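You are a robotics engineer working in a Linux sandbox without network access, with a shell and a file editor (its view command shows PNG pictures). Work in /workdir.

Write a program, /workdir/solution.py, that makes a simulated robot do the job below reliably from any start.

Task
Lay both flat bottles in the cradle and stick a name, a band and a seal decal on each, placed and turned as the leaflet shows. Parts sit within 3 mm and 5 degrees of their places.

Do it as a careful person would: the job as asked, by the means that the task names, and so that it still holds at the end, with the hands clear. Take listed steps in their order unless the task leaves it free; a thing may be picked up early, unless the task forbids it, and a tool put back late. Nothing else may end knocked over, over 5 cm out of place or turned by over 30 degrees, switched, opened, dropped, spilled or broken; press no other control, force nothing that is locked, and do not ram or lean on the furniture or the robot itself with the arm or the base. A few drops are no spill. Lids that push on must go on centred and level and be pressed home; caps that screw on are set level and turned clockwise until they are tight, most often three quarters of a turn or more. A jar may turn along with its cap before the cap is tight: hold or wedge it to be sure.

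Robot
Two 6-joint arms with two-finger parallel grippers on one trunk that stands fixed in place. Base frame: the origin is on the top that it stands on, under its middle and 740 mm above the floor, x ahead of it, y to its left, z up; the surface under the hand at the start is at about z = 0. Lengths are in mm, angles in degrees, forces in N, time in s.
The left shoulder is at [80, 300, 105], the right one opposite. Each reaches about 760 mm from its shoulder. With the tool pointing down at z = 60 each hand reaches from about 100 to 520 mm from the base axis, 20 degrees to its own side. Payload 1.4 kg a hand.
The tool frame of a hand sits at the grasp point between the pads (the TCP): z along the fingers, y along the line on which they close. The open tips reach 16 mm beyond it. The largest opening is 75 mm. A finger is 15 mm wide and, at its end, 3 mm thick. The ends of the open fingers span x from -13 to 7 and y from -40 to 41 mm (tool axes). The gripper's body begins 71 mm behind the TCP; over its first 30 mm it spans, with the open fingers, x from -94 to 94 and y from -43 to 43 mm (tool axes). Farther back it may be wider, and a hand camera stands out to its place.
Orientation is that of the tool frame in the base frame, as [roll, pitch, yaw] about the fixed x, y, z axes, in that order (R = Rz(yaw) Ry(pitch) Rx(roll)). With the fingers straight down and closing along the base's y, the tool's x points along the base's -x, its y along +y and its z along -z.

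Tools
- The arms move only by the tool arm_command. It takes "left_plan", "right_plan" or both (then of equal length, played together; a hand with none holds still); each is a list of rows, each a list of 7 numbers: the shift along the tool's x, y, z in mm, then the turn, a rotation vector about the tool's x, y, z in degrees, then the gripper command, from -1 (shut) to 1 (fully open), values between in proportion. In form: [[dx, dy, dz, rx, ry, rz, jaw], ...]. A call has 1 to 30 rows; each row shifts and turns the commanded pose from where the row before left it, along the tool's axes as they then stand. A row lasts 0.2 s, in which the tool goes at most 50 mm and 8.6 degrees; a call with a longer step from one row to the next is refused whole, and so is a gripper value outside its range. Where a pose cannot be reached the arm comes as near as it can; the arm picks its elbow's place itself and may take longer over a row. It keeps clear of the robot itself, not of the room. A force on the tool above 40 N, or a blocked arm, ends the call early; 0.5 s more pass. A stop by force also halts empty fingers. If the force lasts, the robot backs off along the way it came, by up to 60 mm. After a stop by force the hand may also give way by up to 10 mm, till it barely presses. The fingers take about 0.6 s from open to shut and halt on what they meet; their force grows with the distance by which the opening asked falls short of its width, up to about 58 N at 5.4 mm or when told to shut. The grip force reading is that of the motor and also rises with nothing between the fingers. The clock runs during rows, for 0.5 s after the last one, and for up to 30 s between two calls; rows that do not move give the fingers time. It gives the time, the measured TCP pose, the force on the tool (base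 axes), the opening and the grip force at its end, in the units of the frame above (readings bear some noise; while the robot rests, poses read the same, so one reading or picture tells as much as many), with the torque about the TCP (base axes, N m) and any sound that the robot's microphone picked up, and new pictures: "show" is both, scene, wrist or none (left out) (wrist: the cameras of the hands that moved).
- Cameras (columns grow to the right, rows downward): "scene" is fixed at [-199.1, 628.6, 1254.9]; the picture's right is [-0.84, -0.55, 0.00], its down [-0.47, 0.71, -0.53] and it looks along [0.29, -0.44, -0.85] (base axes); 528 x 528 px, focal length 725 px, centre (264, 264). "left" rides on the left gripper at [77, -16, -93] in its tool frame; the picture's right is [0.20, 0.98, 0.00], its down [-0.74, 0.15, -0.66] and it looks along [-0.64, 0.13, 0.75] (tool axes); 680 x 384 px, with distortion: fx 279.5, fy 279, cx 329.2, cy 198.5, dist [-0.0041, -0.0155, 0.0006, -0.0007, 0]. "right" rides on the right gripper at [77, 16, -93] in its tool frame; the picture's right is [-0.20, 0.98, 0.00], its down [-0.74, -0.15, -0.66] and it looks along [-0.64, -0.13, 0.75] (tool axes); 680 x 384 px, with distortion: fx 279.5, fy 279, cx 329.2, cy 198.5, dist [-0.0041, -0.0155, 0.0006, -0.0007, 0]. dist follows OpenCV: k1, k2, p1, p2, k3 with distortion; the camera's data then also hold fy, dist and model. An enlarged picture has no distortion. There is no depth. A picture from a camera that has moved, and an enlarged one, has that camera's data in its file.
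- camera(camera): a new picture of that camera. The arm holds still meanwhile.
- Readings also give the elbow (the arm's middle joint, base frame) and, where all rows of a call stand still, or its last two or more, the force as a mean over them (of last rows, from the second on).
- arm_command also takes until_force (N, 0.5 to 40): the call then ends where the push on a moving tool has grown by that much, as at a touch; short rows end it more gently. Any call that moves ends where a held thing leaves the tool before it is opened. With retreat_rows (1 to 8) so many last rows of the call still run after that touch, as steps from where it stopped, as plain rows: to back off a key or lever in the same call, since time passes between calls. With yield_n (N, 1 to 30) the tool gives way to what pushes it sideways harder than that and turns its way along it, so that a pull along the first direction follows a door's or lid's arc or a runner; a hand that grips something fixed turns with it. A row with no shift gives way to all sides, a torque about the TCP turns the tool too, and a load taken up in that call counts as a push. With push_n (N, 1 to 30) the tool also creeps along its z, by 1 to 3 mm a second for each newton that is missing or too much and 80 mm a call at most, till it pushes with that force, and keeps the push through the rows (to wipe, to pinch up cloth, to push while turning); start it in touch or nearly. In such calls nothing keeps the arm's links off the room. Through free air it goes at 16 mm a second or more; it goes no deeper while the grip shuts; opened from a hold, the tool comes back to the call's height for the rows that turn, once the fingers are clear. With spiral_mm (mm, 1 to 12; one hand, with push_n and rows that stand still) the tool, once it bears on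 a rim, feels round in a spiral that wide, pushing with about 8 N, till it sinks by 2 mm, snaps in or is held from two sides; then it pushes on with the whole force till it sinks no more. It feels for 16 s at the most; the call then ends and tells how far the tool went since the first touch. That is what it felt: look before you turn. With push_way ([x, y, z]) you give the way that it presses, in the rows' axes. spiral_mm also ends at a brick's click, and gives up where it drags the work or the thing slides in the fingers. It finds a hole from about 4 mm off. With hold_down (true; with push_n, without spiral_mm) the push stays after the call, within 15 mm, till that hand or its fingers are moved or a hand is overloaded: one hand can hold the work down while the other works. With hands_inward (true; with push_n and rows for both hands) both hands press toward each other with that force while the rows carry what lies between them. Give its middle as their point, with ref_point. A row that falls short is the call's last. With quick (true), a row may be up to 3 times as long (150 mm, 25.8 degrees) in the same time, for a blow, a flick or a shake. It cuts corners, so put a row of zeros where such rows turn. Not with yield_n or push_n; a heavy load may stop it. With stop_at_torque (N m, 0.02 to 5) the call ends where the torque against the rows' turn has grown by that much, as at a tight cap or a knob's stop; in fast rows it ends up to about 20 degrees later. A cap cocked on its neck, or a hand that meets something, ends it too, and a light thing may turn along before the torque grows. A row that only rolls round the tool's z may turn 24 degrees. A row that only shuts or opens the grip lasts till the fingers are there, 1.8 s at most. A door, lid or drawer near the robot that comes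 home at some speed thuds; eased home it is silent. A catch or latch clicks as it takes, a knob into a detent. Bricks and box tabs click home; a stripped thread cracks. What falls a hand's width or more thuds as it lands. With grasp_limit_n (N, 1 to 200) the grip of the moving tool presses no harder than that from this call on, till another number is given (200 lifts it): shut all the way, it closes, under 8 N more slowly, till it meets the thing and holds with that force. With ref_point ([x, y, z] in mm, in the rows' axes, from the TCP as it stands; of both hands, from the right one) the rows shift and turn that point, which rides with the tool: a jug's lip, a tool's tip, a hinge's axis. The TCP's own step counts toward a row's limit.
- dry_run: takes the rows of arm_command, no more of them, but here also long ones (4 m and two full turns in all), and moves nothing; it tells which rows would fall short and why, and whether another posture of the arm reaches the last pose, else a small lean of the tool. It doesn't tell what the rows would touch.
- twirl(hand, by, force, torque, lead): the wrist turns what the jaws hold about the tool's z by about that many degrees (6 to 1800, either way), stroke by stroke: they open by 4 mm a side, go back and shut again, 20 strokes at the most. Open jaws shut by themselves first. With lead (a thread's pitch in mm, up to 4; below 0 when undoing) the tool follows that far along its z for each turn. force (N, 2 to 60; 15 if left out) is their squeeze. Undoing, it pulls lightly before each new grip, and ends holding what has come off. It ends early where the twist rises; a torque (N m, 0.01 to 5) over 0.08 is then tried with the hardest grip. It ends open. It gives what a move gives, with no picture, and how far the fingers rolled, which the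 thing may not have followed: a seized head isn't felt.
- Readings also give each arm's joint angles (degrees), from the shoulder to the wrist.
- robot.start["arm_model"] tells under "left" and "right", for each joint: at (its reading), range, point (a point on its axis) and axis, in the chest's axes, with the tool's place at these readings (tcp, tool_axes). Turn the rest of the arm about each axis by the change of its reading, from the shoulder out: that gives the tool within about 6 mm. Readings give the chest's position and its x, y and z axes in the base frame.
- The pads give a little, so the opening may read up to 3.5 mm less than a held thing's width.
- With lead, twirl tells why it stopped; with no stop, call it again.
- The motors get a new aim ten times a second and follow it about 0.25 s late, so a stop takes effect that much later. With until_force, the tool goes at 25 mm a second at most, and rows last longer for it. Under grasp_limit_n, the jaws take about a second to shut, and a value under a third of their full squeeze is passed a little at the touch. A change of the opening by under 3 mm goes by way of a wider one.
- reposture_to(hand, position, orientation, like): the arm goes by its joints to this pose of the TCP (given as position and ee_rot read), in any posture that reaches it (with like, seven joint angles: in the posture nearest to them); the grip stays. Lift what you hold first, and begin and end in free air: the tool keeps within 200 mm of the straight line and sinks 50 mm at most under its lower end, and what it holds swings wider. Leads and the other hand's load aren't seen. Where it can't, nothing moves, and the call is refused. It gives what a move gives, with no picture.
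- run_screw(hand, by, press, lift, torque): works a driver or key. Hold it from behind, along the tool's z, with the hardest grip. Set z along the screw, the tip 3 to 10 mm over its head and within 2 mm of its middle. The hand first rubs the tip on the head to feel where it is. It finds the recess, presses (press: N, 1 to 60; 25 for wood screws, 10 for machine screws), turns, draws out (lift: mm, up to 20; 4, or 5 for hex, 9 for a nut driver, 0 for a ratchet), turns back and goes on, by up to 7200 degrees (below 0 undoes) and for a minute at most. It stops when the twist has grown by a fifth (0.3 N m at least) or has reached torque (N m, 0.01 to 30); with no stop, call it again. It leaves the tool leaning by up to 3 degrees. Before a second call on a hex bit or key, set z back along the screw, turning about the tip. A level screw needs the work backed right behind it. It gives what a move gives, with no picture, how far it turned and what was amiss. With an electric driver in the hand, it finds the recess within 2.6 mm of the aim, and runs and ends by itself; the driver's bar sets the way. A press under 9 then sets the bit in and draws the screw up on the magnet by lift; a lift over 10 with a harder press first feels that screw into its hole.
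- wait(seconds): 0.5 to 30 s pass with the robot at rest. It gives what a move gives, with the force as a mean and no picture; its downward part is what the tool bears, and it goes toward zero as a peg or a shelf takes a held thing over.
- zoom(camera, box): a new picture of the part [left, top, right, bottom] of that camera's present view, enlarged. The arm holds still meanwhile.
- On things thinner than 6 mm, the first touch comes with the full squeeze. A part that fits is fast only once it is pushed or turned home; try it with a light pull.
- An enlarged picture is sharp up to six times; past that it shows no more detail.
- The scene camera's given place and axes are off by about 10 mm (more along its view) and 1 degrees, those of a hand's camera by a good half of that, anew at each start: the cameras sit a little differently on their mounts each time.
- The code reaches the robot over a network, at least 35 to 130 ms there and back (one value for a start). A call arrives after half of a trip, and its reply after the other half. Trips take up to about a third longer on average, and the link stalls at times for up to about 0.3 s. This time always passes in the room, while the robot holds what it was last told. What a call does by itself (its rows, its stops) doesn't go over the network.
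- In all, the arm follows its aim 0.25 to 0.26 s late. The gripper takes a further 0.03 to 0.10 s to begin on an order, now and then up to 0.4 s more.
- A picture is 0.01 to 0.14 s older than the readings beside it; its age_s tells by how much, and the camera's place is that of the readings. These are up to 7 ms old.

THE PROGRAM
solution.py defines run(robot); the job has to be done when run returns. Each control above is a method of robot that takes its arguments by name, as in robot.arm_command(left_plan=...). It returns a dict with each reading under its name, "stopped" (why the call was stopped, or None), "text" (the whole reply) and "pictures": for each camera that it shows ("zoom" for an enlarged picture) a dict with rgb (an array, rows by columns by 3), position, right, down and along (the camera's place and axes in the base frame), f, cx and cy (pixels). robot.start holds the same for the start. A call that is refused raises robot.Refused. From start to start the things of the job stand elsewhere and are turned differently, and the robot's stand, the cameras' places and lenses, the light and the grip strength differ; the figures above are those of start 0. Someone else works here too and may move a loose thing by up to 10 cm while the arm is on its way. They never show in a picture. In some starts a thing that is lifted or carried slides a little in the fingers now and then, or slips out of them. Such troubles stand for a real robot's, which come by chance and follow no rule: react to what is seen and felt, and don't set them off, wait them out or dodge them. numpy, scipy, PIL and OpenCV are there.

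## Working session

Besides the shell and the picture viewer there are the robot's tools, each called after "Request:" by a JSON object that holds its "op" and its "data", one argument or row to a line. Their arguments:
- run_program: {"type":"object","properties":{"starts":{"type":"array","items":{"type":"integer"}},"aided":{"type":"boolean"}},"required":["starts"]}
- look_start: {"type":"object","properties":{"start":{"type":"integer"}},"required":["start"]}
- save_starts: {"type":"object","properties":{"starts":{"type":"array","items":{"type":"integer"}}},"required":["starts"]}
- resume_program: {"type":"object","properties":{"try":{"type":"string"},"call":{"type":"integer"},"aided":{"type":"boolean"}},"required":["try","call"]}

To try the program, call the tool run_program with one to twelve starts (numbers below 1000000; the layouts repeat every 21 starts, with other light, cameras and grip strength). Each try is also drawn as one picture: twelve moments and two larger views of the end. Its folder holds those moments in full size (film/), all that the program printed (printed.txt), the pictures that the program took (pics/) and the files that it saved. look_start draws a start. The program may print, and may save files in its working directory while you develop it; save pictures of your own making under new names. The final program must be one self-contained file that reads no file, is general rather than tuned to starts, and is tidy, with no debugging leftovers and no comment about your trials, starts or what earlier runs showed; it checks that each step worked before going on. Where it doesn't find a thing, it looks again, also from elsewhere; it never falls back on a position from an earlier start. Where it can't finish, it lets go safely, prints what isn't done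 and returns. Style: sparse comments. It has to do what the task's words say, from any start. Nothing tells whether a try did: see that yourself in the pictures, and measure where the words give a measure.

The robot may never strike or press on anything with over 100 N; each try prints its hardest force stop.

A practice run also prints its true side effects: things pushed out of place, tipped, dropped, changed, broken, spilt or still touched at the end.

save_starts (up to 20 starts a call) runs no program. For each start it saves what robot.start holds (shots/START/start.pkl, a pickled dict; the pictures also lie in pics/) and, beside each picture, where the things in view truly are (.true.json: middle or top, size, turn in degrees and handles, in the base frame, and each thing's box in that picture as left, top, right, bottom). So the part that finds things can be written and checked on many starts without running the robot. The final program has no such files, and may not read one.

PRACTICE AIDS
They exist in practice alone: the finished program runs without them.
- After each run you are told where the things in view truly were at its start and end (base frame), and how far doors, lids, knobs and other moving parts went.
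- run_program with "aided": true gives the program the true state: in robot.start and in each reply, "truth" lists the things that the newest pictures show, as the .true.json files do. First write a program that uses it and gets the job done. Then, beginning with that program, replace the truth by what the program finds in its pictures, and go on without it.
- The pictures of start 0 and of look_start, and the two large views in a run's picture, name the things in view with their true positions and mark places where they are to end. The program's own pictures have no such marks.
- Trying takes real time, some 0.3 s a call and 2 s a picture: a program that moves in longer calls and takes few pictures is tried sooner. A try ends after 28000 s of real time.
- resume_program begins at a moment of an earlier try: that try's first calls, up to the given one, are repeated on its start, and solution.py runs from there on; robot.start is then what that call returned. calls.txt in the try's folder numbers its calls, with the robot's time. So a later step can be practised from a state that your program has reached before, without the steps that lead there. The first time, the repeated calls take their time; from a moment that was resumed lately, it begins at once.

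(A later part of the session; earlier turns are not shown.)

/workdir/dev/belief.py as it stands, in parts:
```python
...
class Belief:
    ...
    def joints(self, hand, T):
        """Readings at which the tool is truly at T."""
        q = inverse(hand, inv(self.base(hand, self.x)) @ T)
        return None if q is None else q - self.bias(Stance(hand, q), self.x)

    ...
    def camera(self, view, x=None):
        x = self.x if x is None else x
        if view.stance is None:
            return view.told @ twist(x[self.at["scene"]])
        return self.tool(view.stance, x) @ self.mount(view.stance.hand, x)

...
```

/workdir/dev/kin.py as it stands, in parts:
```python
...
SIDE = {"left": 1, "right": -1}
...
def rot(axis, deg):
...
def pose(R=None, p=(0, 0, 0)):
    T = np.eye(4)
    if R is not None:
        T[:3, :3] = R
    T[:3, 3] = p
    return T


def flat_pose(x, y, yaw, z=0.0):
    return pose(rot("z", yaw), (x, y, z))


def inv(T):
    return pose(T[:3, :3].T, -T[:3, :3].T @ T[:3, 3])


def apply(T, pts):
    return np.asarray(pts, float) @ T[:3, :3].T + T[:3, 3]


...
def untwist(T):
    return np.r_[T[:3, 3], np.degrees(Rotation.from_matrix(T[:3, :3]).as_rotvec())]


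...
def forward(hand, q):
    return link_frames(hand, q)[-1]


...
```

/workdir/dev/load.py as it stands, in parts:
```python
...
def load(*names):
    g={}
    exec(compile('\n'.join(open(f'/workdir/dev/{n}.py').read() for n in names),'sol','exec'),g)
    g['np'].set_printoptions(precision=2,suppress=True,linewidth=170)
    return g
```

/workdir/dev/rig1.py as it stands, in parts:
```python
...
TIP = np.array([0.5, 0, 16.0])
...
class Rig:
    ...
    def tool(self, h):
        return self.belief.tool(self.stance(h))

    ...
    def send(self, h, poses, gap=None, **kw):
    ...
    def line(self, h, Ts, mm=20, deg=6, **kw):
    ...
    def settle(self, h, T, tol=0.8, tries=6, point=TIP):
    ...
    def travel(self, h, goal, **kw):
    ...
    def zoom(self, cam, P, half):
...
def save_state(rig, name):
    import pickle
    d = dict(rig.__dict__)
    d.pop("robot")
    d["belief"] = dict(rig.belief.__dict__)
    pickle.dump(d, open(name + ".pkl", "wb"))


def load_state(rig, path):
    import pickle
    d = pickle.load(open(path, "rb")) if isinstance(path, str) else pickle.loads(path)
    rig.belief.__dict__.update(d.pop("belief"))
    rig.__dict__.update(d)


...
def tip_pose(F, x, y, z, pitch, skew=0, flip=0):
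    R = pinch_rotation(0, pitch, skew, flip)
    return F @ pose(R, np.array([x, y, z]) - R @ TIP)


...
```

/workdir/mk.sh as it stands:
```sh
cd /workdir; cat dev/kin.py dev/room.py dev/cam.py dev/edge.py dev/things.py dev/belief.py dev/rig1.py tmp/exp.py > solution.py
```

Request:
{"op": "resume_program", "data": {
  "try": "015_start4",
  "call": 153,
  "aided": true
}}

```text
start 4: the program crashed; ended at 163 s after 15 calls; force stops 1, the hardest at 46 N; side effects: none; picture: runs/020_start4/film.png
truly, at the start (base frame, mm): flat red bottle middle [314.0, 345.0, 17.0], turned -78.0 degrees; band decal middle [194.0, 223.0, 75.0], turned -4.0 degrees; name decal middle [197.0, 182.0, 75.0], turned -94.0 degrees; blue seal decal middle [187.0, 138.0, 75.0], turned -4.0 degrees; flat red bottle middle [270.0, -455.0, 17.0], turned -71.0 degrees; band decal middle [266.0, -183.0, 75.0], turned -7.0 degrees; name decal middle [267.0, -225.0, 75.0], turned -97.0 degrees; green seal decal middle [255.0, -269.0, 75.0], turned -7.0 degrees; decal feeder middle [299.0, -232.0, 38.0], turned -97.0 degrees; name decal carton middle [560.0, -390.0, 35.0], turned -87.0 degrees; decal feeder middle [229.0, 176.0, 38.0], turned -94.0 degrees; leaflet middle [512.0, -58.0, 133.0], turned -87.0 degrees; decal squeegee middle [315.0, -60.0, 30.0], turned -90.0 degrees; seal decal carton middle [550.0, -565.0, 35.0], turned -95.0 degrees
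truly, at the end (base frame, mm): flat red bottle middle [167.0, 8.0, 43.0], turned -90.0 degrees; band decal middle [194.0, 223.0, 75.0], turned -4.0 degrees; name decal middle [146.0, 9.0, 60.0], turned -90.0 degrees; blue seal decal middle [187.0, 138.0, 75.0], turned -4.0 degrees; flat red bottle middle [169.0, -128.0, 43.0], turned -90.0 degrees; band decal middle [266.0, -183.0, 75.0], turned -7.0 degrees; name decal middle [267.0, -225.0, 75.0], turned -97.0 degrees; green seal decal middle [255.0, -269.0, 75.0], turned -7.0 degrees; decal squeegee middle [315.0, -60.0, 30.0], turned -90.0 degrees; decal feeder middle [299.0, -232.0, 38.0], turned -97.0 degrees; decal feeder middle [229.0, 176.0, 38.0], turned -94.0 degrees; name decal carton middle [560.0, -390.0, 35.0], turned -87.0 degrees; leaflet middle [512.0, -58.0, 133.0], turned -87.0 degrees; seal decal carton middle [550.0, -565.0, 35.0], turned -95.0 degrees
before [('flat red bottle', [167.0, 8.0, 43.0], -90.0), ('name decal', [146.0, 9.0, 60.0], -90.0), ('flat red bottle', [167.0, 8.0, 43.0], -90.0), ('name decal', [146.0, 9.0, 60.0], -90.0)] 74.8
[{'name': 'name decal', 'centre': [146.0, 9.0, 60.0], 'size': [22.0, 60.0, 0.0], 'yaw': -90.0, 'tilt': 0, 'foot_top_z': [60.0, 61.0]}, {'name': 'name decal', 'centre': [267.0, -225.0, 75.0], 'size': [22.0, 60.0, 0.0], 'yaw': -97.0, 'tilt': 0, 'foot_top_z': [75.0, 76.0]}, {'name': 'name decal carton', 'centre': [560.0, -390.0, 35.0], 'size': [160.0, 110.0, 70.0], 'yaw': -87.0, 'tilt': 0, 'foot_top_z': [0.0, 70.0]}]
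  settle 2 [-0.1 -0.4  0.2]
  settle 1 [-0.2 -0.6  1.7]
STOPPED stopped in row 7 (left hand): the force on the tool passed its limit at 46 N (the readings are from after the stop); the commanded pose is now the measured one
up [('flat red bottle', [167.0, 8.0, 43.0], -90.0), ('name decal', [146.0, 9.0, 60.0], -90.0), ('flat red bottle', [167.0, 8.0, 43.0], -90.0), ('name decal', [146.0, 9.0, 60.0], -90.0)] 69.9
-99.0
Traceback (most recent call last):
  File "solution.py", line 808, in run
    flip_test(rig,'left',flat_pose(167.5,8,0))
    ~~~~~~~~~^^^^^^^^^^^^^^^^^^^^^^^^^^^^^^^^^
  File "solution.py", line 803, in flip_test
    rig.line(h,G(300,a,120)); say(a)
    ~~~~~~~~^^^^^^^^^^^^^^^^
  File "solution.py", line 638, in line
    B = self.aim(h, T)
  File "solution.py", line 633, in aim
    return forward(h, self.belief.joints(h, T))
  File "solution.py", line 74, in forward
    return link_frames(hand, q)[-1]
           ~~~~~~~~~~~^^^^^^^^^
  File "solution.py", line 64, in link_frames
    T1 = pose(rot("z", -s * q[0]), (60, 300 * s, 105))
                            ~^^^
TypeError: 'NoneType' object is not subscriptable
```

```bash
cd /workdir && cat > tmp/flip.py <<'EOF'
def flip_test(rig,h,F):
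    B=rig.belief; robot=rig.robot
    def say(tag):
        r=robot.camera(camera=h); t2=robot.camera(camera='scene')['truth']
        Ti=inv(rig.tool(h))
        print(tag,sorted({(t['name'],tuple(t['centre']),tuple(apply(Ti,t['centre']).round().tolist())) for t in r['truth']+t2 if ('name decal'==t['name'] or 'bottle' in t['name']) and t['centre'][1]>-50}), rig.r[h+'_finger_gap'])
        return r
    R=rot('z',180)@rot('x',180)
    G=lambda z: F@pose(R,(-5,0,z))
    rig.line(h,pose(None,(0,0,40))@rig.tool(h),gap=75)
    rig.travel(h,B.joints(h,G(110))); say('before')
    rig.line(h,G(75)); rig.settle(h,G(75)); rig.line(h,G(52),mm=6); rig.settle(h,G(52),tol=1.5,tries=2)
    rig.send(h,[rig.cmd[h]]*2,gap=0); rig.line(h,G(180),mm=12); say('up')
    for q in ((40,0,80,70,90,0),(30,-10,80,20,90,0),(30,-20,70,-10,90,0),(30,-20,70,-50,90,0)):
        rig.travel(h,np.array(q,float)); say(sum(q[1:4]))
    robot.wait(seconds=3); say('end')
EOF
cat tmp/flip.py > tmp/exp.py; cat >> tmp/exp.py <<'EOF'
def run(robot):
    np.set_printoptions(precision=2,suppress=True,linewidth=170)
    rig=Rig(robot); load_state(rig,'/workdir/runs/015_start4/s7.pkl'); B=rig.belief
    rig.travel('right',np.array([0,10,90,70,90,0.]))
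    flip_test(rig,'left',flat_pose(167.5,8,0))
EOF
sh mk.sh
```

```text
(no output)
```

Request:
{"op": "resume_program", "data": {
  "try": "015_start4",
  "call": 153,
  "aided": true
}}

```text
start 4: the program ran to its end; ended at 178 s after 30 calls; force stops 0; side effects: dc bottle is still touched; picture: runs/021_start4/film.png
truly, at the start (base frame, mm): flat red bottle middle [314.0, 345.0, 17.0], turned -78.0 degrees; band decal middle [194.0, 223.0, 75.0], turned -4.0 degrees; name decal middle [197.0, 182.0, 75.0], turned -94.0 degrees; blue seal decal middle [187.0, 138.0, 75.0], turned -4.0 degrees; flat red bottle middle [270.0, -455.0, 17.0], turned -71.0 degrees; band decal middle [266.0, -183.0, 75.0], turned -7.0 degrees; name decal middle [267.0, -225.0, 75.0], turned -97.0 degrees; green seal decal middle [255.0, -269.0, 75.0], turned -7.0 degrees; decal feeder middle [299.0, -232.0, 38.0], turned -97.0 degrees; name decal carton middle [560.0, -390.0, 35.0], turned -87.0 degrees; decal feeder middle [229.0, 176.0, 38.0], turned -94.0 degrees; leaflet middle [512.0, -58.0, 133.0], turned -87.0 degrees; decal squeegee middle [315.0, -60.0, 30.0], turned -90.0 degrees; seal decal carton middle [550.0, -565.0, 35.0], turned -95.0 degrees
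truly, at the end (base frame, mm): flat red bottle middle [163.0, 233.0, 793.0], turned -123.0 degrees; band decal middle [194.0, 223.0, 75.0], turned -4.0 degrees; name decal middle [181.0, 222.0, 776.0], turned -123.0 degrees; flat red bottle middle [169.0, -128.0, 43.0], turned -90.0 degrees; band decal middle [266.0, -183.0, 75.0], turned -7.0 degrees; name decal middle [267.0, -225.0, 75.0], turned -97.0 degrees; green seal decal middle [255.0, -269.0, 75.0], turned -7.0 degrees; decal feeder middle [299.0, -232.0, 38.0], turned -97.0 degrees; name decal carton middle [560.0, -390.0, 35.0], turned -87.0 degrees; decal squeegee middle [315.0, -60.0, 30.0], turned -90.0 degrees; leaflet middle [512.0, -58.0, 133.0], turned -87.0 degrees; seal decal carton middle [550.0, -565.0, 35.0], turned -95.0 degrees
before [('flat red bottle', (167.0, 8.0, 43.0), (-5.0, -2.0, 64.0)), ('name decal', (146.0, 9.0, 60.0), (16.0, -1.0, 47.0))] 74.8
  settle 3 [-0.4  0.5 -0.1]
  settle 1 [ 0.8 -0.5 -0.1]
up [('flat red bottle', (168.0, 7.0, 158.0), (-5.0, -0.0, 9.0)), ('name decal', (147.0, 8.0, 175.0), (15.0, 1.0, -8.0))] 57.8
150 [('flat red bottle', (314.0, 80.0, 211.0), (-5.0, -1.0, 12.0)), ('name decal', (293.0, 97.0, 217.0), (16.0, 0.0, -6.0))] 57.8
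90 [('flat red bottle', (437.0, 75.0, 421.0), (-6.0, -2.0, 14.0)), ('name decal', (421.0, 85.0, 402.0), (15.0, 0.0, -3.0))] 57.8
40 [('flat red bottle', (307.0, 150.0, 691.0), (-3.0, -3.0, 14.0)), ('name decal', (310.0, 149.0, 664.0), (18.0, -1.0, -3.0))] 57.8
0 [('flat red bottle', (163.0, 233.0, 793.0), (-1.0, 0.0, 11.0)), ('name decal', (181.0, 222.0, 776.0), (20.0, 1.0, -5.0))] 57.8
end [('flat red bottle', (163.0, 233.0, 793.0), (-1.0, 0.0, 11.0)), ('name decal', (181.0, 222.0, 776.0), (20.0, 1.0, -5.0))] 57.8
```

```bash
cd /workdir && tail -40 runs/019_start4/calls.txt | tr '\n' ';'
cat > tmp/exp.py <<'EOF'
def run(robot):
    np.set_printoptions(precision=2,suppress=True,linewidth=170)
    rig=Rig(robot); load_state(rig,'/workdir/runs/019_start4/s7.pkl'); B=rig.belief
    h,o='left','right'
    F=flat_pose(167.5,8,0); al=60; L=46
    P=lambda x,z,y=0: tip_pose(F,x,y,z,al)
    tg=apply(F,(-22,0,76))
    def Z():
        rig.send(h,[rig.cmd[h]]*3); r=rig.zoom(o,tg,45)
        print([(t['centre'],t['yaw']) for t in r['truth'] if ('name d' in t['name'] or 'bottle' in t['name']) and t['centre'][1]>-50], apply(inv(F)@rig.tool(h),TIP), rig.r[h+'_mean force'])
    Z()
    for d in (3,3,3,3,4):
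        T=rig.cmd[h]; rig.send(h,[pose(None,(-d*k/3,0,0))@T for k in (1,2,3)]); Z()
EOF
sh mk.sh
```

```text
143 139.4 s arm_command;144 139.5 s zoom;145 140.7 s arm_command;146 143.2 s arm_command;147 144.6 s arm_command;148 145.5 s arm_command;149 145.6 s zoom;150 146.6 s arm_command;151 147.7 s arm_command;152 148.7 s arm_command;153 149.8 s arm_command;154 150.8 s arm_command;155 151.9 s arm_command;156 152.9 s arm_command;157 154.0 s arm_command;158 155.0 s arm_command;159 156.2 s arm_command;160 157.1 s arm_command;161 158.3 s arm_command;162 158.3 s zoom;163 160.9 s arm_command;164 163.1 s arm_command;165 163.1 s camera;166 163.2 s zoom;167 165.4 s arm_command;168 165.5 s zoom;169 167.2 s arm_command;170 167.3 s zoom;171 169.1 s arm_command;172 169.1 s zoom;173 170.9 s arm_command;174 170.9 s zoom;175 172.3 s arm_command;176 172.3 s zoom;177 173.7 s arm_command;178 173.8 s zoom;179 175.3 s arm_command;180 175.4 s zoom;181 177.6 s arm_command;182 177.6 s zoom;
```

Request:
{"op": "resume_program", "data": {
  "try": "019_start4",
  "call": 165,
  "aided": true
}}

```text
start 4: the program ran to its end; ended at 176 s after 17 calls; force stops 0; side effects: dc name is still touched; picture: runs/022_start4/film.png
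truly, at the start (base frame, mm): flat red bottle middle [314.0, 345.0, 17.0], turned -78.0 degrees; band decal middle [194.0, 223.0, 75.0], turned -4.0 degrees; name decal middle [197.0, 182.0, 75.0], turned -94.0 degrees; blue seal decal middle [187.0, 138.0, 75.0], turned -4.0 degrees; flat red bottle middle [270.0, -455.0, 17.0], turned -71.0 degrees; band decal middle [266.0, -183.0, 75.0], turned -7.0 degrees; name decal middle [267.0, -225.0, 75.0], turned -97.0 degrees; green seal decal middle [255.0, -269.0, 75.0], turned -7.0 degrees; decal feeder middle [299.0, -232.0, 38.0], turned -97.0 degrees; name decal carton middle [560.0, -390.0, 35.0], turned -87.0 degrees; decal feeder middle [229.0, 176.0, 38.0], turned -94.0 degrees; leaflet middle [512.0, -58.0, 133.0], turned -87.0 degrees; decal squeegee middle [315.0, -60.0, 30.0], turned -90.0 degrees; seal decal carton middle [550.0, -565.0, 35.0], turned -95.0 degrees
truly, at the end (base frame, mm): flat red bottle middle [167.0, 8.0, 43.0], turned -90.0 degrees; band decal middle [194.0, 223.0, 75.0], turned -4.0 degrees; name decal middle [135.0, 7.0, 70.0], turned -91.0 degrees; blue seal decal middle [187.0, 138.0, 75.0], turned -4.0 degrees; flat red bottle middle [169.0, -128.0, 43.0], turned -90.0 degrees; band decal middle [266.0, -183.0, 75.0], turned -7.0 degrees; name decal middle [267.0, -225.0, 75.0], turned -97.0 degrees; green seal decal middle [255.0, -269.0, 75.0], turned -7.0 degrees; decal squeegee middle [315.0, -60.0, 30.0], turned -90.0 degrees; decal feeder middle [299.0, -232.0, 38.0], turned -97.0 degrees; decal feeder middle [229.0, 176.0, 38.0], turned -94.0 degrees; leaflet middle [512.0, -58.0, 133.0], turned -87.0 degrees
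[([167.0, 8.0, 43.0], -90.0), ([151.0, 9.0, 70.0], -90.0)] [-34.27   0.82  66.55] [1.2, 1.26, -0.13]
[([167.0, 8.0, 43.0], -90.0), ([147.0, 9.0, 70.0], -91.0)] [-37.69   0.17  66.54] [0.72, 1.1, -0.53]
[([167.0, 8.0, 43.0], -90.0), ([146.0, 8.0, 70.0], -91.0)] [-39.1   -0.12  67.03] [1.06, 1.32, -0.37]
[([167.0, 8.0, 43.0], -90.0), ([146.0, 8.0, 70.0], -91.0)] [-39.07  -0.05  67.45] [2.55, 1.1, -0.67]
[([167.0, 8.0, 43.0], -90.0), ([140.0, 8.0, 70.0], -91.0)] [-44.61  -0.65  67.59] [1.05, 1.31, -0.44]
[([167.0, 8.0, 43.0], -90.0), ([135.0, 7.0, 70.0], -91.0)] [-50.45  -1.42  67.59] [0.97, 1.05, -0.65]
```

```bash
cd /workdir && cat > tmp/exp.py <<'EOF'
def run(robot):
    np.set_printoptions(precision=2,suppress=True,linewidth=170)
    rig=Rig(robot); load_state(rig,'/workdir/runs/015_start4/s7.pkl'); B=rig.belief
    h,o='left','right'
    F=flat_pose(167.5,8,0)
    P=lambda x,z,y=0: tip_pose(F,x,y,z,90)
    tg=apply(F,(-22,0,66))
    def Z(tag):
        rig.send(h,[rig.cmd[h]]*3); r=rig.zoom(o,tg,40)
        print(tag,[(t['centre'],t['yaw']) for t in r['truth'] if ('name d' in t['name'] or 'bottle' in t['name']) and t['centre'][1]>-50], apply(inv(F)@rig.tool(h),TIP), rig.r[h+'_mean force'], [l for l in rig.r['text'].split('\n') if not l.startswith(('left','right','chest','t:'))])
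    rig.line(h,pose(None,(0,0,30))@rig.tool(h),gap=0)
    rig.line(h,P(-21,85)); rig.line(h,P(-21,65),mm=5); rig.settle(h,P(-21,65)); Z('over')
    def shift(v,mm=2):
        T=rig.cmd[h]; n=int(np.linalg.norm(v)/mm)+1; rig.send(h,[pose(None,np.array(v)*k/n)@T for k in range(1,n+1)])
    shift((0,0,-16)); Z('press')
    for k in range(4):
        shift((0,-6,0)); Z('drag')
    rig.line(h,P(-21,80),mm=5); Z('up')
    save_state(rig,'s8')
EOF
sh mk.sh
```

```text
(no output)
```

Request:
{"op": "resume_program", "data": {
  "try": "015_start4",
  "call": 153,
  "aided": true
}}

```text
start 4: the program ran to its end; ended at 173 s after 29 calls; force stops 0; side effects: none; picture: runs/023_start4/film.png
truly, at the start (base frame, mm): flat red bottle middle [314.0, 345.0, 17.0], turned -78.0 degrees; band decal middle [194.0, 223.0, 75.0], turned -4.0 degrees; name decal middle [197.0, 182.0, 75.0], turned -94.0 degrees; blue seal decal middle [187.0, 138.0, 75.0], turned -4.0 degrees; flat red bottle middle [270.0, -455.0, 17.0], turned -71.0 degrees; band decal middle [266.0, -183.0, 75.0], turned -7.0 degrees; name decal middle [267.0, -225.0, 75.0], turned -97.0 degrees; green seal decal middle [255.0, -269.0, 75.0], turned -7.0 degrees; decal feeder middle [299.0, -232.0, 38.0], turned -97.0 degrees; name decal carton middle [560.0, -390.0, 35.0], turned -87.0 degrees; decal feeder middle [229.0, 176.0, 38.0], turned -94.0 degrees; leaflet middle [512.0, -58.0, 133.0], turned -87.0 degrees; decal squeegee middle [315.0, -60.0, 30.0], turned -90.0 degrees; seal decal carton middle [550.0, -565.0, 35.0], turned -95.0 degrees
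truly, at the end (base frame, mm): flat red bottle middle [167.0, 8.0, 43.0], turned -90.0 degrees; band decal middle [194.0, 223.0, 75.0], turned -4.0 degrees; name decal middle [146.0, 9.0, 60.0], turned -90.0 degrees; blue seal decal middle [187.0, 138.0, 75.0], turned -4.0 degrees; flat red bottle middle [169.0, -128.0, 43.0], turned -90.0 degrees; band decal middle [266.0, -183.0, 75.0], turned -7.0 degrees; decal squeegee middle [315.0, -60.0, 30.0], turned -90.0 degrees; decal feeder middle [229.0, 176.0, 38.0], turned -94.0 degrees; decal feeder middle [299.0, -232.0, 38.0], turned -97.0 degrees; leaflet middle [512.0, -58.0, 133.0], turned -87.0 degrees
  settle 5 [ 0.8 -3.4 -1.3]
over [([167.0, 8.0, 43.0], -90.0), ([146.0, 9.0, 60.0], -90.0)] [-21.77   3.38  66.31] [-1.88, 1.36, -0.43] []
press [([167.0, 8.0, 43.0], -90.0), ([146.0, 9.0, 60.0], -90.0)] [-21.43   1.25  61.01] [-1.96, -0.47, 5.87] []
drag [([167.0, 8.0, 43.0], -90.0), ([146.0, 9.0, 60.0], -90.0)] [-21.35   1.16  60.75] [-2.19, 2.9, 5.47] []
drag [([167.0, 8.0, 43.0], -90.0), ([146.0, 9.0, 60.0], -90.0)] [-20.95   0.88  60.77] [-2.18, 4.36, 5.01] []
drag [([167.0, 8.0, 43.0], -90.0), ([146.0, 9.0, 60.0], -90.0)] [-21.75   0.49  60.68] [-2.09, 5.52, 4.93] []
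drag [([167.0, 8.0, 43.0], -90.0), ([146.0, 9.0, 60.0], -90.0)] [-22.13   0.46  60.39] [-1.96, 6.6, 4.84] []
up [([167.0, 8.0, 43.0], -90.0), ([146.0, 9.0, 60.0], -90.0)] [-22.56  -0.7   77.96] [-0.48, 1.04, -0.81] []
```

```bash
cd /workdir && cat > tmp/exp.py <<'EOF'
def run(robot):
    import pickle
    np.set_printoptions(precision=2,suppress=True,linewidth=170)
    rig=Rig(robot); log={}
    q0=np.array([45,15,85,70,90,0.])
    def go(qs,tag):
        rows={h:[] for h in SIDE}
        for h in SIDE:
            for q in qs:
                T=forward(h,q); rows[h].append([float(x) for x in untwist(inv(rig.cmd[h])@T)]+[1.0]); rig.cmd[h]=T
        rig.r=robot.arm_command(left_plan=rows['left'],right_plan=rows['right'])
        if 'reach' in rig.r['text']: print(rig.r['text'])
        log.setdefault(tag,[]).append([qs[-1],rig.q('left'),rig.q('right')])
    q0=np.array([5,10,80,70,90,0.])
    rows={}
    for h in SIDE: rig.send(h,[forward(h,rig.q(h)+(q0-rig.q(h))*k/8) for k in range(1,9)])
    rng=np.random.default_rng(0); u=np.array([1,1,-1,1,1,1.])
    for s in (1,-1):
        for rate,n in ((1.0,2),(0.4,5),(2.0,1)):
            for k in range(3):
                e=q0+rng.uniform(-.3,.3,6)
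                go([e-s*u*2.0]*2+[e-s*u*rate*(n-1-i) for i in range(n)],('app',s,rate))
    e=q0.copy()
    go([e-u*2.0]*2+[e-u,e],'step')
    for k in range(10):
        e=e+u*0.1; go([e],'step')
    for k in range(14):
        e=e-u*0.15; go([e],'back')
    for k in range(4):
        e=q0+rng.uniform(-.3,.3,6)
        go([e+u*a for a in (1.6,-1.3,1.05,-0.85,0.7,-0.55,0.4,-0.3,0.2,0)],'dither')
    pickle.dump(log,open('log.pkl','wb'))
EOF
sh mk.sh
```

```text
(no output)
```

Request:
{"op": "run_program", "data": {
  "starts": [4,1,7,12,15],
  "aided": true
}}

```text
start 4: the program ran to its end; ended at 62 s after 49 calls; force stops 0; side effects: none; picture: runs/024_start4/film.png
truly, at the start (base frame, mm): flat red bottle middle [314.0, 345.0, 17.0], turned -78.0 degrees; band decal middle [194.0, 223.0, 75.0], turned -4.0 degrees; name decal middle [197.0, 182.0, 75.0], turned -94.0 degrees; blue seal decal middle [187.0, 138.0, 75.0], turned -4.0 degrees; flat red bottle middle [270.0, -455.0, 17.0], turned -71.0 degrees; band decal middle [266.0, -183.0, 75.0], turned -7.0 degrees; name decal middle [267.0, -225.0, 75.0], turned -97.0 degrees; green seal decal middle [255.0, -269.0, 75.0], turned -7.0 degrees; decal feeder middle [299.0, -232.0, 38.0], turned -97.0 degrees; name decal carton middle [560.0, -390.0, 35.0], turned -87.0 degrees; decal feeder middle [229.0, 176.0, 38.0], turned -94.0 degrees; leaflet middle [512.0, -58.0, 133.0], turned -87.0 degrees; decal squeegee middle [315.0, -60.0, 30.0], turned -90.0 degrees; seal decal carton middle [550.0, -565.0, 35.0], turned -95.0 degrees
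truly, at the end (base frame, mm): flat red bottle middle [314.0, 345.0, 17.0], turned -78.0 degrees; blue seal decal middle [187.0, 138.0, 75.0], turned -4.0 degrees; flat red bottle middle [270.0, -455.0, 17.0], turned -71.0 degrees; band decal middle [266.0, -183.0, 75.0], turned -7.0 degrees; name decal middle [267.0, -225.0, 75.0], turned -97.0 degrees; green seal decal middle [255.0, -269.0, 75.0], turned -7.0 degrees; decal feeder middle [299.0, -232.0, 38.0], turned -97.0 degrees; decal feeder middle [229.0, 176.0, 38.0], turned -94.0 degrees; name decal carton middle [560.0, -390.0, 35.0], turned -87.0 degrees; leaflet middle [512.0, -58.0, 133.0], turned -87.0 degrees; decal squeegee middle [315.0, -60.0, 30.0], turned -90.0 degrees; seal decal carton middle [550.0, -565.0, 35.0], turned -95.0 degrees

start 1: the program ran to its end; ended at 65 s after 49 calls; force stops 0; side effects: none; picture: runs/024_start1/film.png
truly, at the start (base frame, mm): flat red bottle middle [241.0, 342.0, 17.0], turned -62.0 degrees; band decal middle [232.0, 172.0, 75.0], turned 37.0 degrees; name decal middle [261.0, 143.0, 75.0], turned -53.0 degrees; blue seal decal middle [283.0, 103.0, 75.0], turned 37.0 degrees; flat red bottle middle [241.0, -416.0, 17.0], turned -57.0 degrees; name decal middle [287.0, -233.0, 75.0], turned -104.0 degrees; green seal decal middle [270.0, -275.0, 75.0], turned -14.0 degrees; decal feeder middle [318.0, -244.0, 38.0], turned -104.0 degrees; decal feeder middle [289.0, 160.0, 38.0], turned -53.0 degrees; name decal carton middle [560.0, -340.0, 35.0], turned -87.0 degrees; leaflet middle [496.0, 77.0, 133.0], turned -97.0 degrees; seal decal carton middle [550.0, -515.0, 35.0], turned -95.0 degrees; decal squeegee middle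 [315.0, -10.0, 30.0], turned -90.0 degrees
truly, at the end (base frame, mm): flat red bottle middle [241.0, 342.0, 17.0], turned -62.0 degrees; band decal middle [232.0, 172.0, 75.0], turned 37.0 degrees; name decal middle [261.0, 143.0, 75.0], turned -53.0 degrees; blue seal decal middle [283.0, 103.0, 75.0], turned 37.0 degrees; flat red bottle middle [241.0, -416.0, 17.0], turned -57.0 degrees; band decal middle [291.0, -192.0, 75.0], turned -14.0 degrees; name decal middle [287.0, -233.0, 75.0], turned -104.0 degrees; green seal decal middle [270.0, -275.0, 75.0], turned -14.0 degrees; decal feeder middle [318.0, -244.0, 38.0], turned -104.0 degrees; decal feeder middle [289.0, 160.0, 38.0], turned -53.0 degrees; name decal carton middle [560.0, -340.0, 35.0], turned -87.0 degrees; leaflet middle [496.0, 77.0, 133.0], turned -97.0 degrees; decal squeegee middle [315.0, -10.0, 30.0], turned -90.0 degrees; seal decal carton middle [550.0, -515.0, 35.0], turned -95.0 degrees

start 7: the program ran to its end; ended at 62 s after 49 calls; force stops 0; side effects: none; picture: runs/024_start7/film.png
truly, at the start (base frame, mm): flat red bottle middle [345.0, 309.0, 17.0], turned -59.0 degrees; band decal middle [83.0, 162.0, 75.0], turned 35.0 degrees; name decal middle [112.0, 132.0, 75.0], turned -55.0 degrees; blue seal decal middle [133.0, 92.0, 75.0], turned 35.0 degrees; flat red bottle middle [247.0, -464.0, 17.0], turned -61.0 degrees; band decal middle [207.0, -276.0, 75.0], turned 37.0 degrees; name decal middle [237.0, -305.0, 75.0], turned -53.0 degrees; green seal decal middle [259.0, -344.0, 75.0], turned 37.0 degrees; decal feeder middle [264.0, -287.0, 38.0], turned -53.0 degrees; name decal carton middle [560.0, -390.0, 35.0], turned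 -87.0 degrees; decal squeegee middle [315.0, -60.0, 30.0], turned -90.0 degrees; decal feeder middle [140.0, 148.0, 38.0], turned -55.0 degrees; leaflet middle [485.0, -1.0, 133.0], turned -97.0 degrees; seal decal carton middle [550.0, -565.0, 35.0], turned -95.0 degrees
truly, at the end (base frame, mm): flat red bottle middle [345.0, 309.0, 17.0], turned -59.0 degrees; band decal middle [83.0, 162.0, 75.0], turned 35.0 degrees; name decal middle [112.0, 132.0, 75.0], turned -55.0 degrees; blue seal decal middle [133.0, 92.0, 75.0], turned 35.0 degrees; flat red bottle middle [247.0, -464.0, 17.0], turned -61.0 degrees; band decal middle [207.0, -276.0, 75.0], turned 37.0 degrees; name decal middle [237.0, -305.0, 75.0], turned -53.0 degrees; green seal decal middle [259.0, -344.0, 75.0], turned 37.0 degrees; decal feeder middle [264.0, -287.0, 38.0], turned -53.0 degrees; name decal carton middle [560.0, -390.0, 35.0], turned -87.0 degrees; decal squeegee middle [315.0, -60.0, 30.0], turned -90.0 degrees; leaflet middle [485.0, -1.0, 133.0], turned -97.0 degrees; decal feeder middle [140.0, 148.0, 38.0], turned -55.0 degrees; seal decal carton middle [550.0, -565.0, 35.0], turned -95.0 degrees

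start 12: the program ran to its end; ended at 66 s after 49 calls; force stops 0; side effects: none; picture: runs/024_start12/film.png
truly, at the start (base frame, mm): flat red bottle middle [271.0, 341.0, 17.0], turned -68.0 degrees; band decal middle [255.0, 206.0, 75.0], turned 18.0 degrees; name decal middle [273.0, 169.0, 75.0], turned -72.0 degrees; blue seal decal middle [282.0, 124.0, 75.0], turned 18.0 degrees; flat red bottle middle [115.0, -485.0, 17.0], turned -79.0 degrees; band decal middle [268.0, -185.0, 75.0], turned 9.0 degrees; name decal middle [281.0, -224.0, 75.0], turned -81.0 degrees; green seal decal middle [282.0, -270.0, 75.0], turned 9.0 degrees; decal feeder middle [313.0, -222.0, 38.0], turned -81.0 degrees; decal feeder middle [305.0, 176.0, 38.0], turned -72.0 degrees; name decal carton middle [560.0, -390.0, 35.0], turned -87.0 degrees; decal squeegee middle [315.0, -60.0, 30.0], turned -90.0 degrees; leaflet middle [530.0, -24.0, 133.0], turned -89.0 degrees; seal decal carton middle [550.0, -565.0, 35.0], turned -95.0 degrees
truly, at the end (base frame, mm): flat red bottle middle [271.0, 341.0, 17.0], turned -68.0 degrees; band decal middle [255.0, 206.0, 75.0], turned 18.0 degrees; name decal middle [273.0, 169.0, 75.0], turned -72.0 degrees; blue seal decal middle [282.0, 124.0, 75.0], turned 18.0 degrees; flat red bottle middle [115.0, -485.0, 17.0], turned -79.0 degrees; band decal middle [268.0, -185.0, 75.0], turned 9.0 degrees; name decal middle [281.0, -224.0, 75.0], turned -81.0 degrees; green seal decal middle [282.0, -270.0, 75.0], turned 9.0 degrees; decal feeder middle [313.0, -222.0, 38.0], turned -81.0 degrees; decal feeder middle [305.0, 176.0, 38.0], turned -72.0 degrees; name decal carton middle [560.0, -390.0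, 35.0], turned -87.0 degrees; decal squeegee middle [315.0, -60.0, 30.0], turned -90.0 degrees; leaflet middle [530.0, -24.0, 133.0], turned -89.0 degrees; seal decal carton middle [550.0, -565.0, 35.0], turned -95.0 degrees

start 15: the program ran to its end; ended at 62 s after 49 calls; force stops 0; side effects: none; picture: runs/024_start15/film.png
truly, at the start (base frame, mm): flat red bottle middle [211.0, 353.0, 17.0], turned -115.0 degrees; band decal middle [122.0, 204.0, 75.0], turned 30.0 degrees; name decal middle [147.0, 171.0, 75.0], turned -60.0 degrees; blue seal decal middle [164.0, 129.0, 75.0], turned 30.0 degrees; flat red bottle middle [288.0, -381.0, 17.0], turned -120.0 degrees; band decal middle [292.0, -177.0, 75.0], turned -5.0 degrees; name decal middle [294.0, -218.0, 75.0], turned -95.0 degrees; green seal decal middle [284.0, -262.0, 75.0], turned -5.0 degrees; decal feeder middle [326.0, -224.0, 38.0], turned -95.0 degrees; name decal carton middle [560.0, -390.0, 35.0], turned -87.0 degrees; decal feeder middle [177.0, 184.0, 38.0], turned -60.0 degrees; decal squeegee middle [315.0, -60.0, 30.0], turned -90.0 degrees; leaflet middle [496.0, -4.0, 133.0], turned -91.0 degrees; seal decal carton middle [550.0, -565.0, 35.0], turned -95.0 degrees
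truly, at the end (base frame, mm): flat red bottle middle [211.0, 353.0, 17.0], turned -115.0 degrees; band decal middle [122.0, 204.0, 75.0], turned 30.0 degrees; name decal middle [147.0, 171.0, 75.0], turned -60.0 degrees; flat red bottle middle [288.0, -381.0, 17.0], turned -120.0 degrees; band decal middle [292.0, -177.0, 75.0], turned -5.0 degrees; name decal middle [294.0, -218.0, 75.0], turned -95.0 degrees; green seal decal middle [284.0, -262.0, 75.0], turned -5.0 degrees; decal feeder middle [326.0, -224.0, 38.0], turned -95.0 degrees; name decal carton middle [560.0, -390.0, 35.0], turned -87.0 degrees; decal squeegee middle [315.0, -60.0, 30.0], turned -90.0 degrees; decal feeder middle [177.0, 184.0, 38.0], turned -60.0 degrees; leaflet middle [496.0, -4.0, 133.0], turned -91.0 degrees; seal decal carton middle [550.0, -565.0, 35.0], turned -95.0 degrees
```

```bash
cd /workdir; cat > tmp/d4.py <<'EOF'
import pickle,numpy as np
np.set_printoptions(precision=2,suppress=True,linewidth=200)
u=np.array([1,1,-1,1,1,1.])
for s in (4,1,7,12,15):
    L=pickle.load(open(f'runs/024_start{s}/log.pkl','rb')); print('START',s)
    for k,v in L.items():
        v=np.array(v); lag=np.c_[(v[:,0]-v[:,1])*u,(v[:,0]-v[:,2])*u]
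        if k[0]=='app' or k=='dither': print(str(k).ljust(18),lag.mean(0),lag.std(0).max().round(2))
        elif s in (4,7):
            print(k); print(np.c_[(v[:,1]-v[0,1])*u,(v[:,2]-v[0,2])*u].T)
EOF
python3 tmp/d4.py
```

```text
START 4
('app', 1, 1.0)    [0.24 0.68 0.68 0.54 0.5  0.33 0.24 0.57 0.42 0.39 0.43 0.43] 0.16
('app', 1, 0.4)    [0.26 0.41 0.57 0.51 0.59 0.38 0.2  0.54 0.54 0.56 0.42 0.31] 0.25
('app', 1, 2.0)    [0.17 0.61 0.91 0.7  0.24 0.32 0.16 0.73 0.83 0.6  0.11 0.31] 0.22
('app', -1, 1.0)   [-0.21 -0.96 -0.46 -0.39 -0.39 -0.39 -0.2  -0.98 -0.63 -0.73 -0.52 -0.36] 0.28
('app', -1, 0.4)   [-0.46 -0.68 -0.18 -0.38 -0.75 -0.42 -0.27 -0.64 -0.08 -0.34 -0.53 -0.3 ] 0.14
('app', -1, 2.0)   [-0.5  -0.59 -0.03 -0.25 -0.61 -0.32 -0.35 -0.65 -0.17 -0.3  -0.51 -0.32] 0.2
step
[[ 0.    0.01  0.01  0.2   0.21  0.3   0.3   0.7   0.7   0.83  0.83]
 [ 0.    0.    0.02  0.66  0.82  0.82  0.82  1.05  1.05  1.05  1.05]
 [-0.    0.02  0.03  0.69  0.75  0.72  0.72  1.09  1.09  1.07  1.07]
 [ 0.    0.01  0.01  0.63  0.63  0.6   0.6   0.94  0.94  0.91  0.91]
 [ 0.    0.    0.    0.27  0.26  0.27  0.27  0.79  0.79  0.86  0.86]
 [ 0.    0.01  0.01  0.39  0.35  0.39  0.39  0.77  0.77  0.9   0.9 ]
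 [ 0.    0.27  0.29  0.29  0.65  0.66  0.7   0.77  0.88  1.05  1.05]
 [ 0.    0.29  0.29  0.31  0.49  0.5   0.77  0.77  0.84  1.05  1.05]
 [-0.    0.14  0.13  0.16  0.23  0.25  0.56  0.56  0.69  0.96  0.97]
 [ 0.    0.1   0.04  0.05  0.19  0.19  0.24  0.24  0.5   0.76  0.77]
 [ 0.    0.31  0.32  0.32  0.59  0.59  0.61  0.62  0.77  0.76  0.76]
 [ 0.    0.36  0.38  0.38  0.77  0.78  0.82  0.89  1.14  1.11  1.11]]
back
[[ 0.   -0.02 -0.02 -0.22 -0.22 -0.23 -0.37 -0.61 -0.7  -0.89 -0.89 -1.19 -1.28 -1.42]
 [ 0.    0.    0.   -0.03 -0.03 -0.1  -0.08 -0.04 -0.14 -0.17 -0.17 -0.23 -0.48 -0.61]
 [-0.    0.01  0.01  0.04  0.04 -0.03  0.    0.03 -0.49 -0.53 -0.58 -0.59 -0.77 -0.87]
 [ 0.   -0.04 -0.04 -0.02 -0.02 -0.08 -0.02 -0.03 -0.45 -0.46 -0.46 -0.56 -0.54 -0.71]
 [ 0.    0.04  0.04 -0.09 -0.07 -0.08 -0.04 -0.25 -0.22 -0.25 -0.25 -0.52 -0.51 -0.65]
 [ 0.   -0.02 -0.02 -0.16 -0.11 -0.13 -0.22 -0.25 -0.63 -0.77 -0.77 -1.15 -1.15 -1.33]
 [ 0.   -0.   -0.12 -0.14 -0.24 -0.25 -0.33 -0.34 -0.62 -0.83 -0.91 -1.04 -1.44 -1.44]
 [ 0.   -0.04  0.09  0.08  0.01  0.01 -0.    0.03 -0.01 -0.1  -0.26 -0.25 -0.57 -0.59]
 [-0.    0.01  0.34  0.3   0.25  0.25  0.18  0.3  -0.02 -0.11 -0.56 -0.54 -0.99 -1.01]
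 [ 0.    0.15  0.25  0.22  0.19  0.19  0.18  0.22  0.09  0.09 -0.15 -0.15 -0.56 -0.57]
 [ 0.   -0.   -0.01 -0.06 -0.11 -0.07 -0.06 -0.06 -0.24 -0.33 -0.37 -0.38 -0.9  -0.85]
 [ 0.   -0.   -0.02 -0.04 -0.04 -0.04 -0.03 -0.09 -0.5  -0.71 -0.69 -0.72 -1.1  -1.1 ]]
dither             [-0.08 -0.04  0.34  0.06 -0.13 -0.03 -0.04 -0.08  0.3   0.07 -0.05  0.11] 0.15
START 1
('app', 1, 1.0)    [0.28 0.84 0.91 0.8  0.33 0.44 0.28 0.73 0.69 0.54 0.42 0.46] 0.16
('app', 1, 0.4)    [0.24 0.49 0.49 0.41 0.5  0.22 0.21 0.77 0.94 0.93 0.53 0.31] 0.29
('app', 1, 2.0)    [0.23 0.73 0.7  0.43 0.43 0.33 0.28 0.65 0.6  0.35 0.39 0.37] 0.24
('app', -1, 1.0)   [-0.45 -0.87 -0.47 -0.67 -0.75 -0.44 -0.24 -0.91 -0.4  -0.66 -0.47 -0.39] 0.19
('app', -1, 0.4)   [-0.35 -0.99 -0.76 -0.92 -0.7  -0.39 -0.31 -0.78 -0.34 -0.62 -0.64 -0.33] 0.21
('app', -1, 2.0)   [-0.44 -0.81 -0.26 -0.41 -0.57 -0.36 -0.48 -0.73 -0.1  -0.31 -0.66 -0.43] 0.15
dither             [-0.11 -0.15  0.19  0.04 -0.11 -0.01  0.    0.14  0.46  0.12 -0.02 -0.01] 0.2
START 7
('app', 1, 1.0)    [0.16 0.78 0.96 0.71 0.26 0.25 0.24 0.54 0.54 0.45 0.43 0.27] 0.31
('app', 1, 0.4)    [0.19 0.51 0.61 0.6  0.45 0.41 0.24 0.67 0.75 0.6  0.54 0.38] 0.27
('app', 1, 2.0)    [0.15 0.77 1.13 0.88 0.25 0.37 0.25 0.55 0.64 0.56 0.42 0.32] 0.54
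('app', -1, 1.0)   [-0.45 -0.64 -0.17 -0.38 -0.58 -0.39 -0.4  -0.83 -0.33 -0.42 -0.65 -0.54] 0.2
('app', -1, 0.4)   [-0.44 -0.64 -0.41 -0.76 -0.68 -0.38 -0.3  -0.76 -0.3  -0.35 -0.49 -0.36] 0.24
('app', -1, 2.0)   [-0.51 -0.94 -0.13 -0.15 -0.58 -0.35 -0.37 -0.72 -0.36 -0.43 -0.55 -0.25] 0.17
step
[[ 0.    0.04  0.22  0.22  0.31  0.34  0.53  0.53  0.78  0.73  0.83]
 [ 0.   -0.    0.77  0.77  0.77  0.9   0.93  0.94  0.98  0.93  1.32]
 [-0.    0.06  0.93  0.92  0.94  1.01  1.09  1.08  1.09  1.1   1.51]
 [ 0.    0.01  0.56  0.55  0.56  0.6   0.7   0.69  0.71  0.72  1.3 ]
 [ 0.   -0.04  0.01  0.01  0.02  0.1   0.5   0.45  0.52  0.52  0.82]
 [ 0.    0.03  0.36  0.36  0.39  0.52  0.81  0.81  0.9   0.9   0.96]
 [ 0.    0.2   0.32  0.35  0.53  0.54  0.63  0.74  0.73  0.92  0.92]
 [ 0.    0.12  0.51  0.51  0.54  0.74  1.03  1.01  1.35  1.34  1.35]
 [-0.    0.06  0.5   0.52  0.54  0.57  0.87  0.83  1.45  1.42  1.45]
 [ 0.   -0.    0.29  0.3   0.29  0.53  0.53  0.58  1.15  1.13  1.14]
 [ 0.    0.04  0.34  0.36  0.37  0.67  0.62  0.65  0.63  0.75  0.75]
 [ 0.    0.14  0.4   0.48  0.61  0.86  0.85  1.05  0.95  1.03  0.98]]
back
[[ 0.    0.   -0.1  -0.11 -0.28 -0.29 -0.3  -0.68 -0.62 -0.68 -0.87 -0.89 -0.89 -1.21]
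 [ 0.    0.    0.02  0.02  0.02  0.01 -0.05 -0.08 -0.07 -0.07 -0.08 -0.09 -0.09 -0.5 ]
 [-0.   -0.    0.23  0.23  0.23  0.22  0.2  -0.13 -0.2  -0.2  -0.23 -0.21 -0.22 -0.69]
 [ 0.    0.    0.11  0.11  0.11  0.11  0.1  -0.1  -0.08 -0.08 -0.41 -0.37 -0.38 -0.69]
 [ 0.    0.   -0.05 -0.09 -0.11 -0.1  -0.07 -0.18 -0.23 -0.23 -0.39 -0.4  -0.4  -0.61]
 [ 0.    0.   -0.    0.04 -0.02 -0.04 -0.15 -0.41 -0.41 -0.42 -0.79 -0.86 -0.86 -1.17]
 [ 0.    0.   -0.01 -0.1  -0.12 -0.11 -0.19 -0.57 -0.7  -0.7  -0.82 -0.87 -0.87 -1.39]
 [ 0.    0.02  0.06 -0.04 -0.04 -0.04 -0.03 -0.04 -0.01 -0.15 -0.15 -0.34 -0.35 -0.82]
 [-0.    0.05  0.26  0.15  0.13  0.13  0.12  0.08  0.11 -0.57 -0.65 -0.95 -0.96 -1.57]
 [ 0.    0.13  0.25  0.03  0.02  0.02  0.01 -0.03 -0.09 -0.47 -0.55 -0.76 -0.76 -1.34]
 [ 0.    0.   -0.   -0.06 -0.06 -0.05 -0.06 -0.29 -0.3  -0.27 -0.31 -0.29 -0.29 -0.95]
 [ 0.    0.   -0.06 -0.09 -0.07 -0.06 -0.08 -0.26 -0.34 -0.68 -0.89 -0.85 -0.85 -1.44]]
dither             [-0.02  0.12  0.34  0.1  -0.09  0.03 -0.12  0.07  0.38  0.14 -0.11  0.02] 0.19
START 12
('app', 1, 1.0)    [0.32 0.88 1.12 0.96 0.46 0.52 0.35 0.86 1.1  0.92 0.56 0.38] 0.44
('app', 1, 0.4)    [0.2  0.52 0.6  0.6  0.3  0.24 0.23 0.77 1.08 0.88 0.51 0.22] 0.25
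('app', 1, 2.0)    [0.33 0.96 1.05 0.75 0.27 0.27 0.27 0.81 1.07 0.81 0.41 0.3 ] 0.23
('app', -1, 1.0)   [-0.16 -0.81 -0.37 -0.59 -0.42 -0.24 -0.43 -0.75 -0.11 -0.39 -0.67 -0.47] 0.17
('app', -1, 0.4)   [-0.52 -0.75 -0.29 -0.57 -0.75 -0.49 -0.3  -0.82 -0.4  -0.69 -0.55 -0.52] 0.28
('app', -1, 2.0)   [-0.45 -0.76 -0.02 -0.35 -0.55 -0.47 -0.33 -0.67 -0.37 -0.4  -0.55 -0.42] 0.36
dither             [-0.11  0.04  0.43  0.19 -0.18 -0.14 -0.06  0.06  0.41  0.16 -0.12  0.09] 0.2
START 15
('app', 1, 1.0)    [0.31 0.66 0.63 0.68 0.48 0.55 0.63 0.65 0.87 0.66 0.76 0.63] 0.31
('app', 1, 0.4)    [0.36 0.55 0.55 0.49 0.66 0.63 0.13 0.54 0.66 0.6  0.4  0.31] 0.19
('app', 1, 2.0)    [0.16 0.8  0.98 0.65 0.31 0.56 0.14 0.88 1.2  0.67 0.28 0.36] 0.32
('app', -1, 1.0)   [-0.21 -0.71 -0.24 -0.48 -0.51 -0.6  -0.37 -0.86 -0.37 -0.33 -0.57 -0.55] 0.17
('app', -1, 0.4)   [-0.26 -0.81 -0.4  -0.76 -0.57 -0.44 -0.29 -0.83 -0.59 -0.58 -0.57 -0.45] 0.29
('app', -1, 2.0)   [-0.13 -0.58 -0.2  -0.44 -0.38 -0.32 -0.29 -0.66 -0.14 -0.17 -0.42 -0.33] 0.46
dither             [-0.17 -0.02  0.34  0.15 -0.15 -0.01 -0.06  0.09  0.43  0.05 -0.13  0.04] 0.25
```

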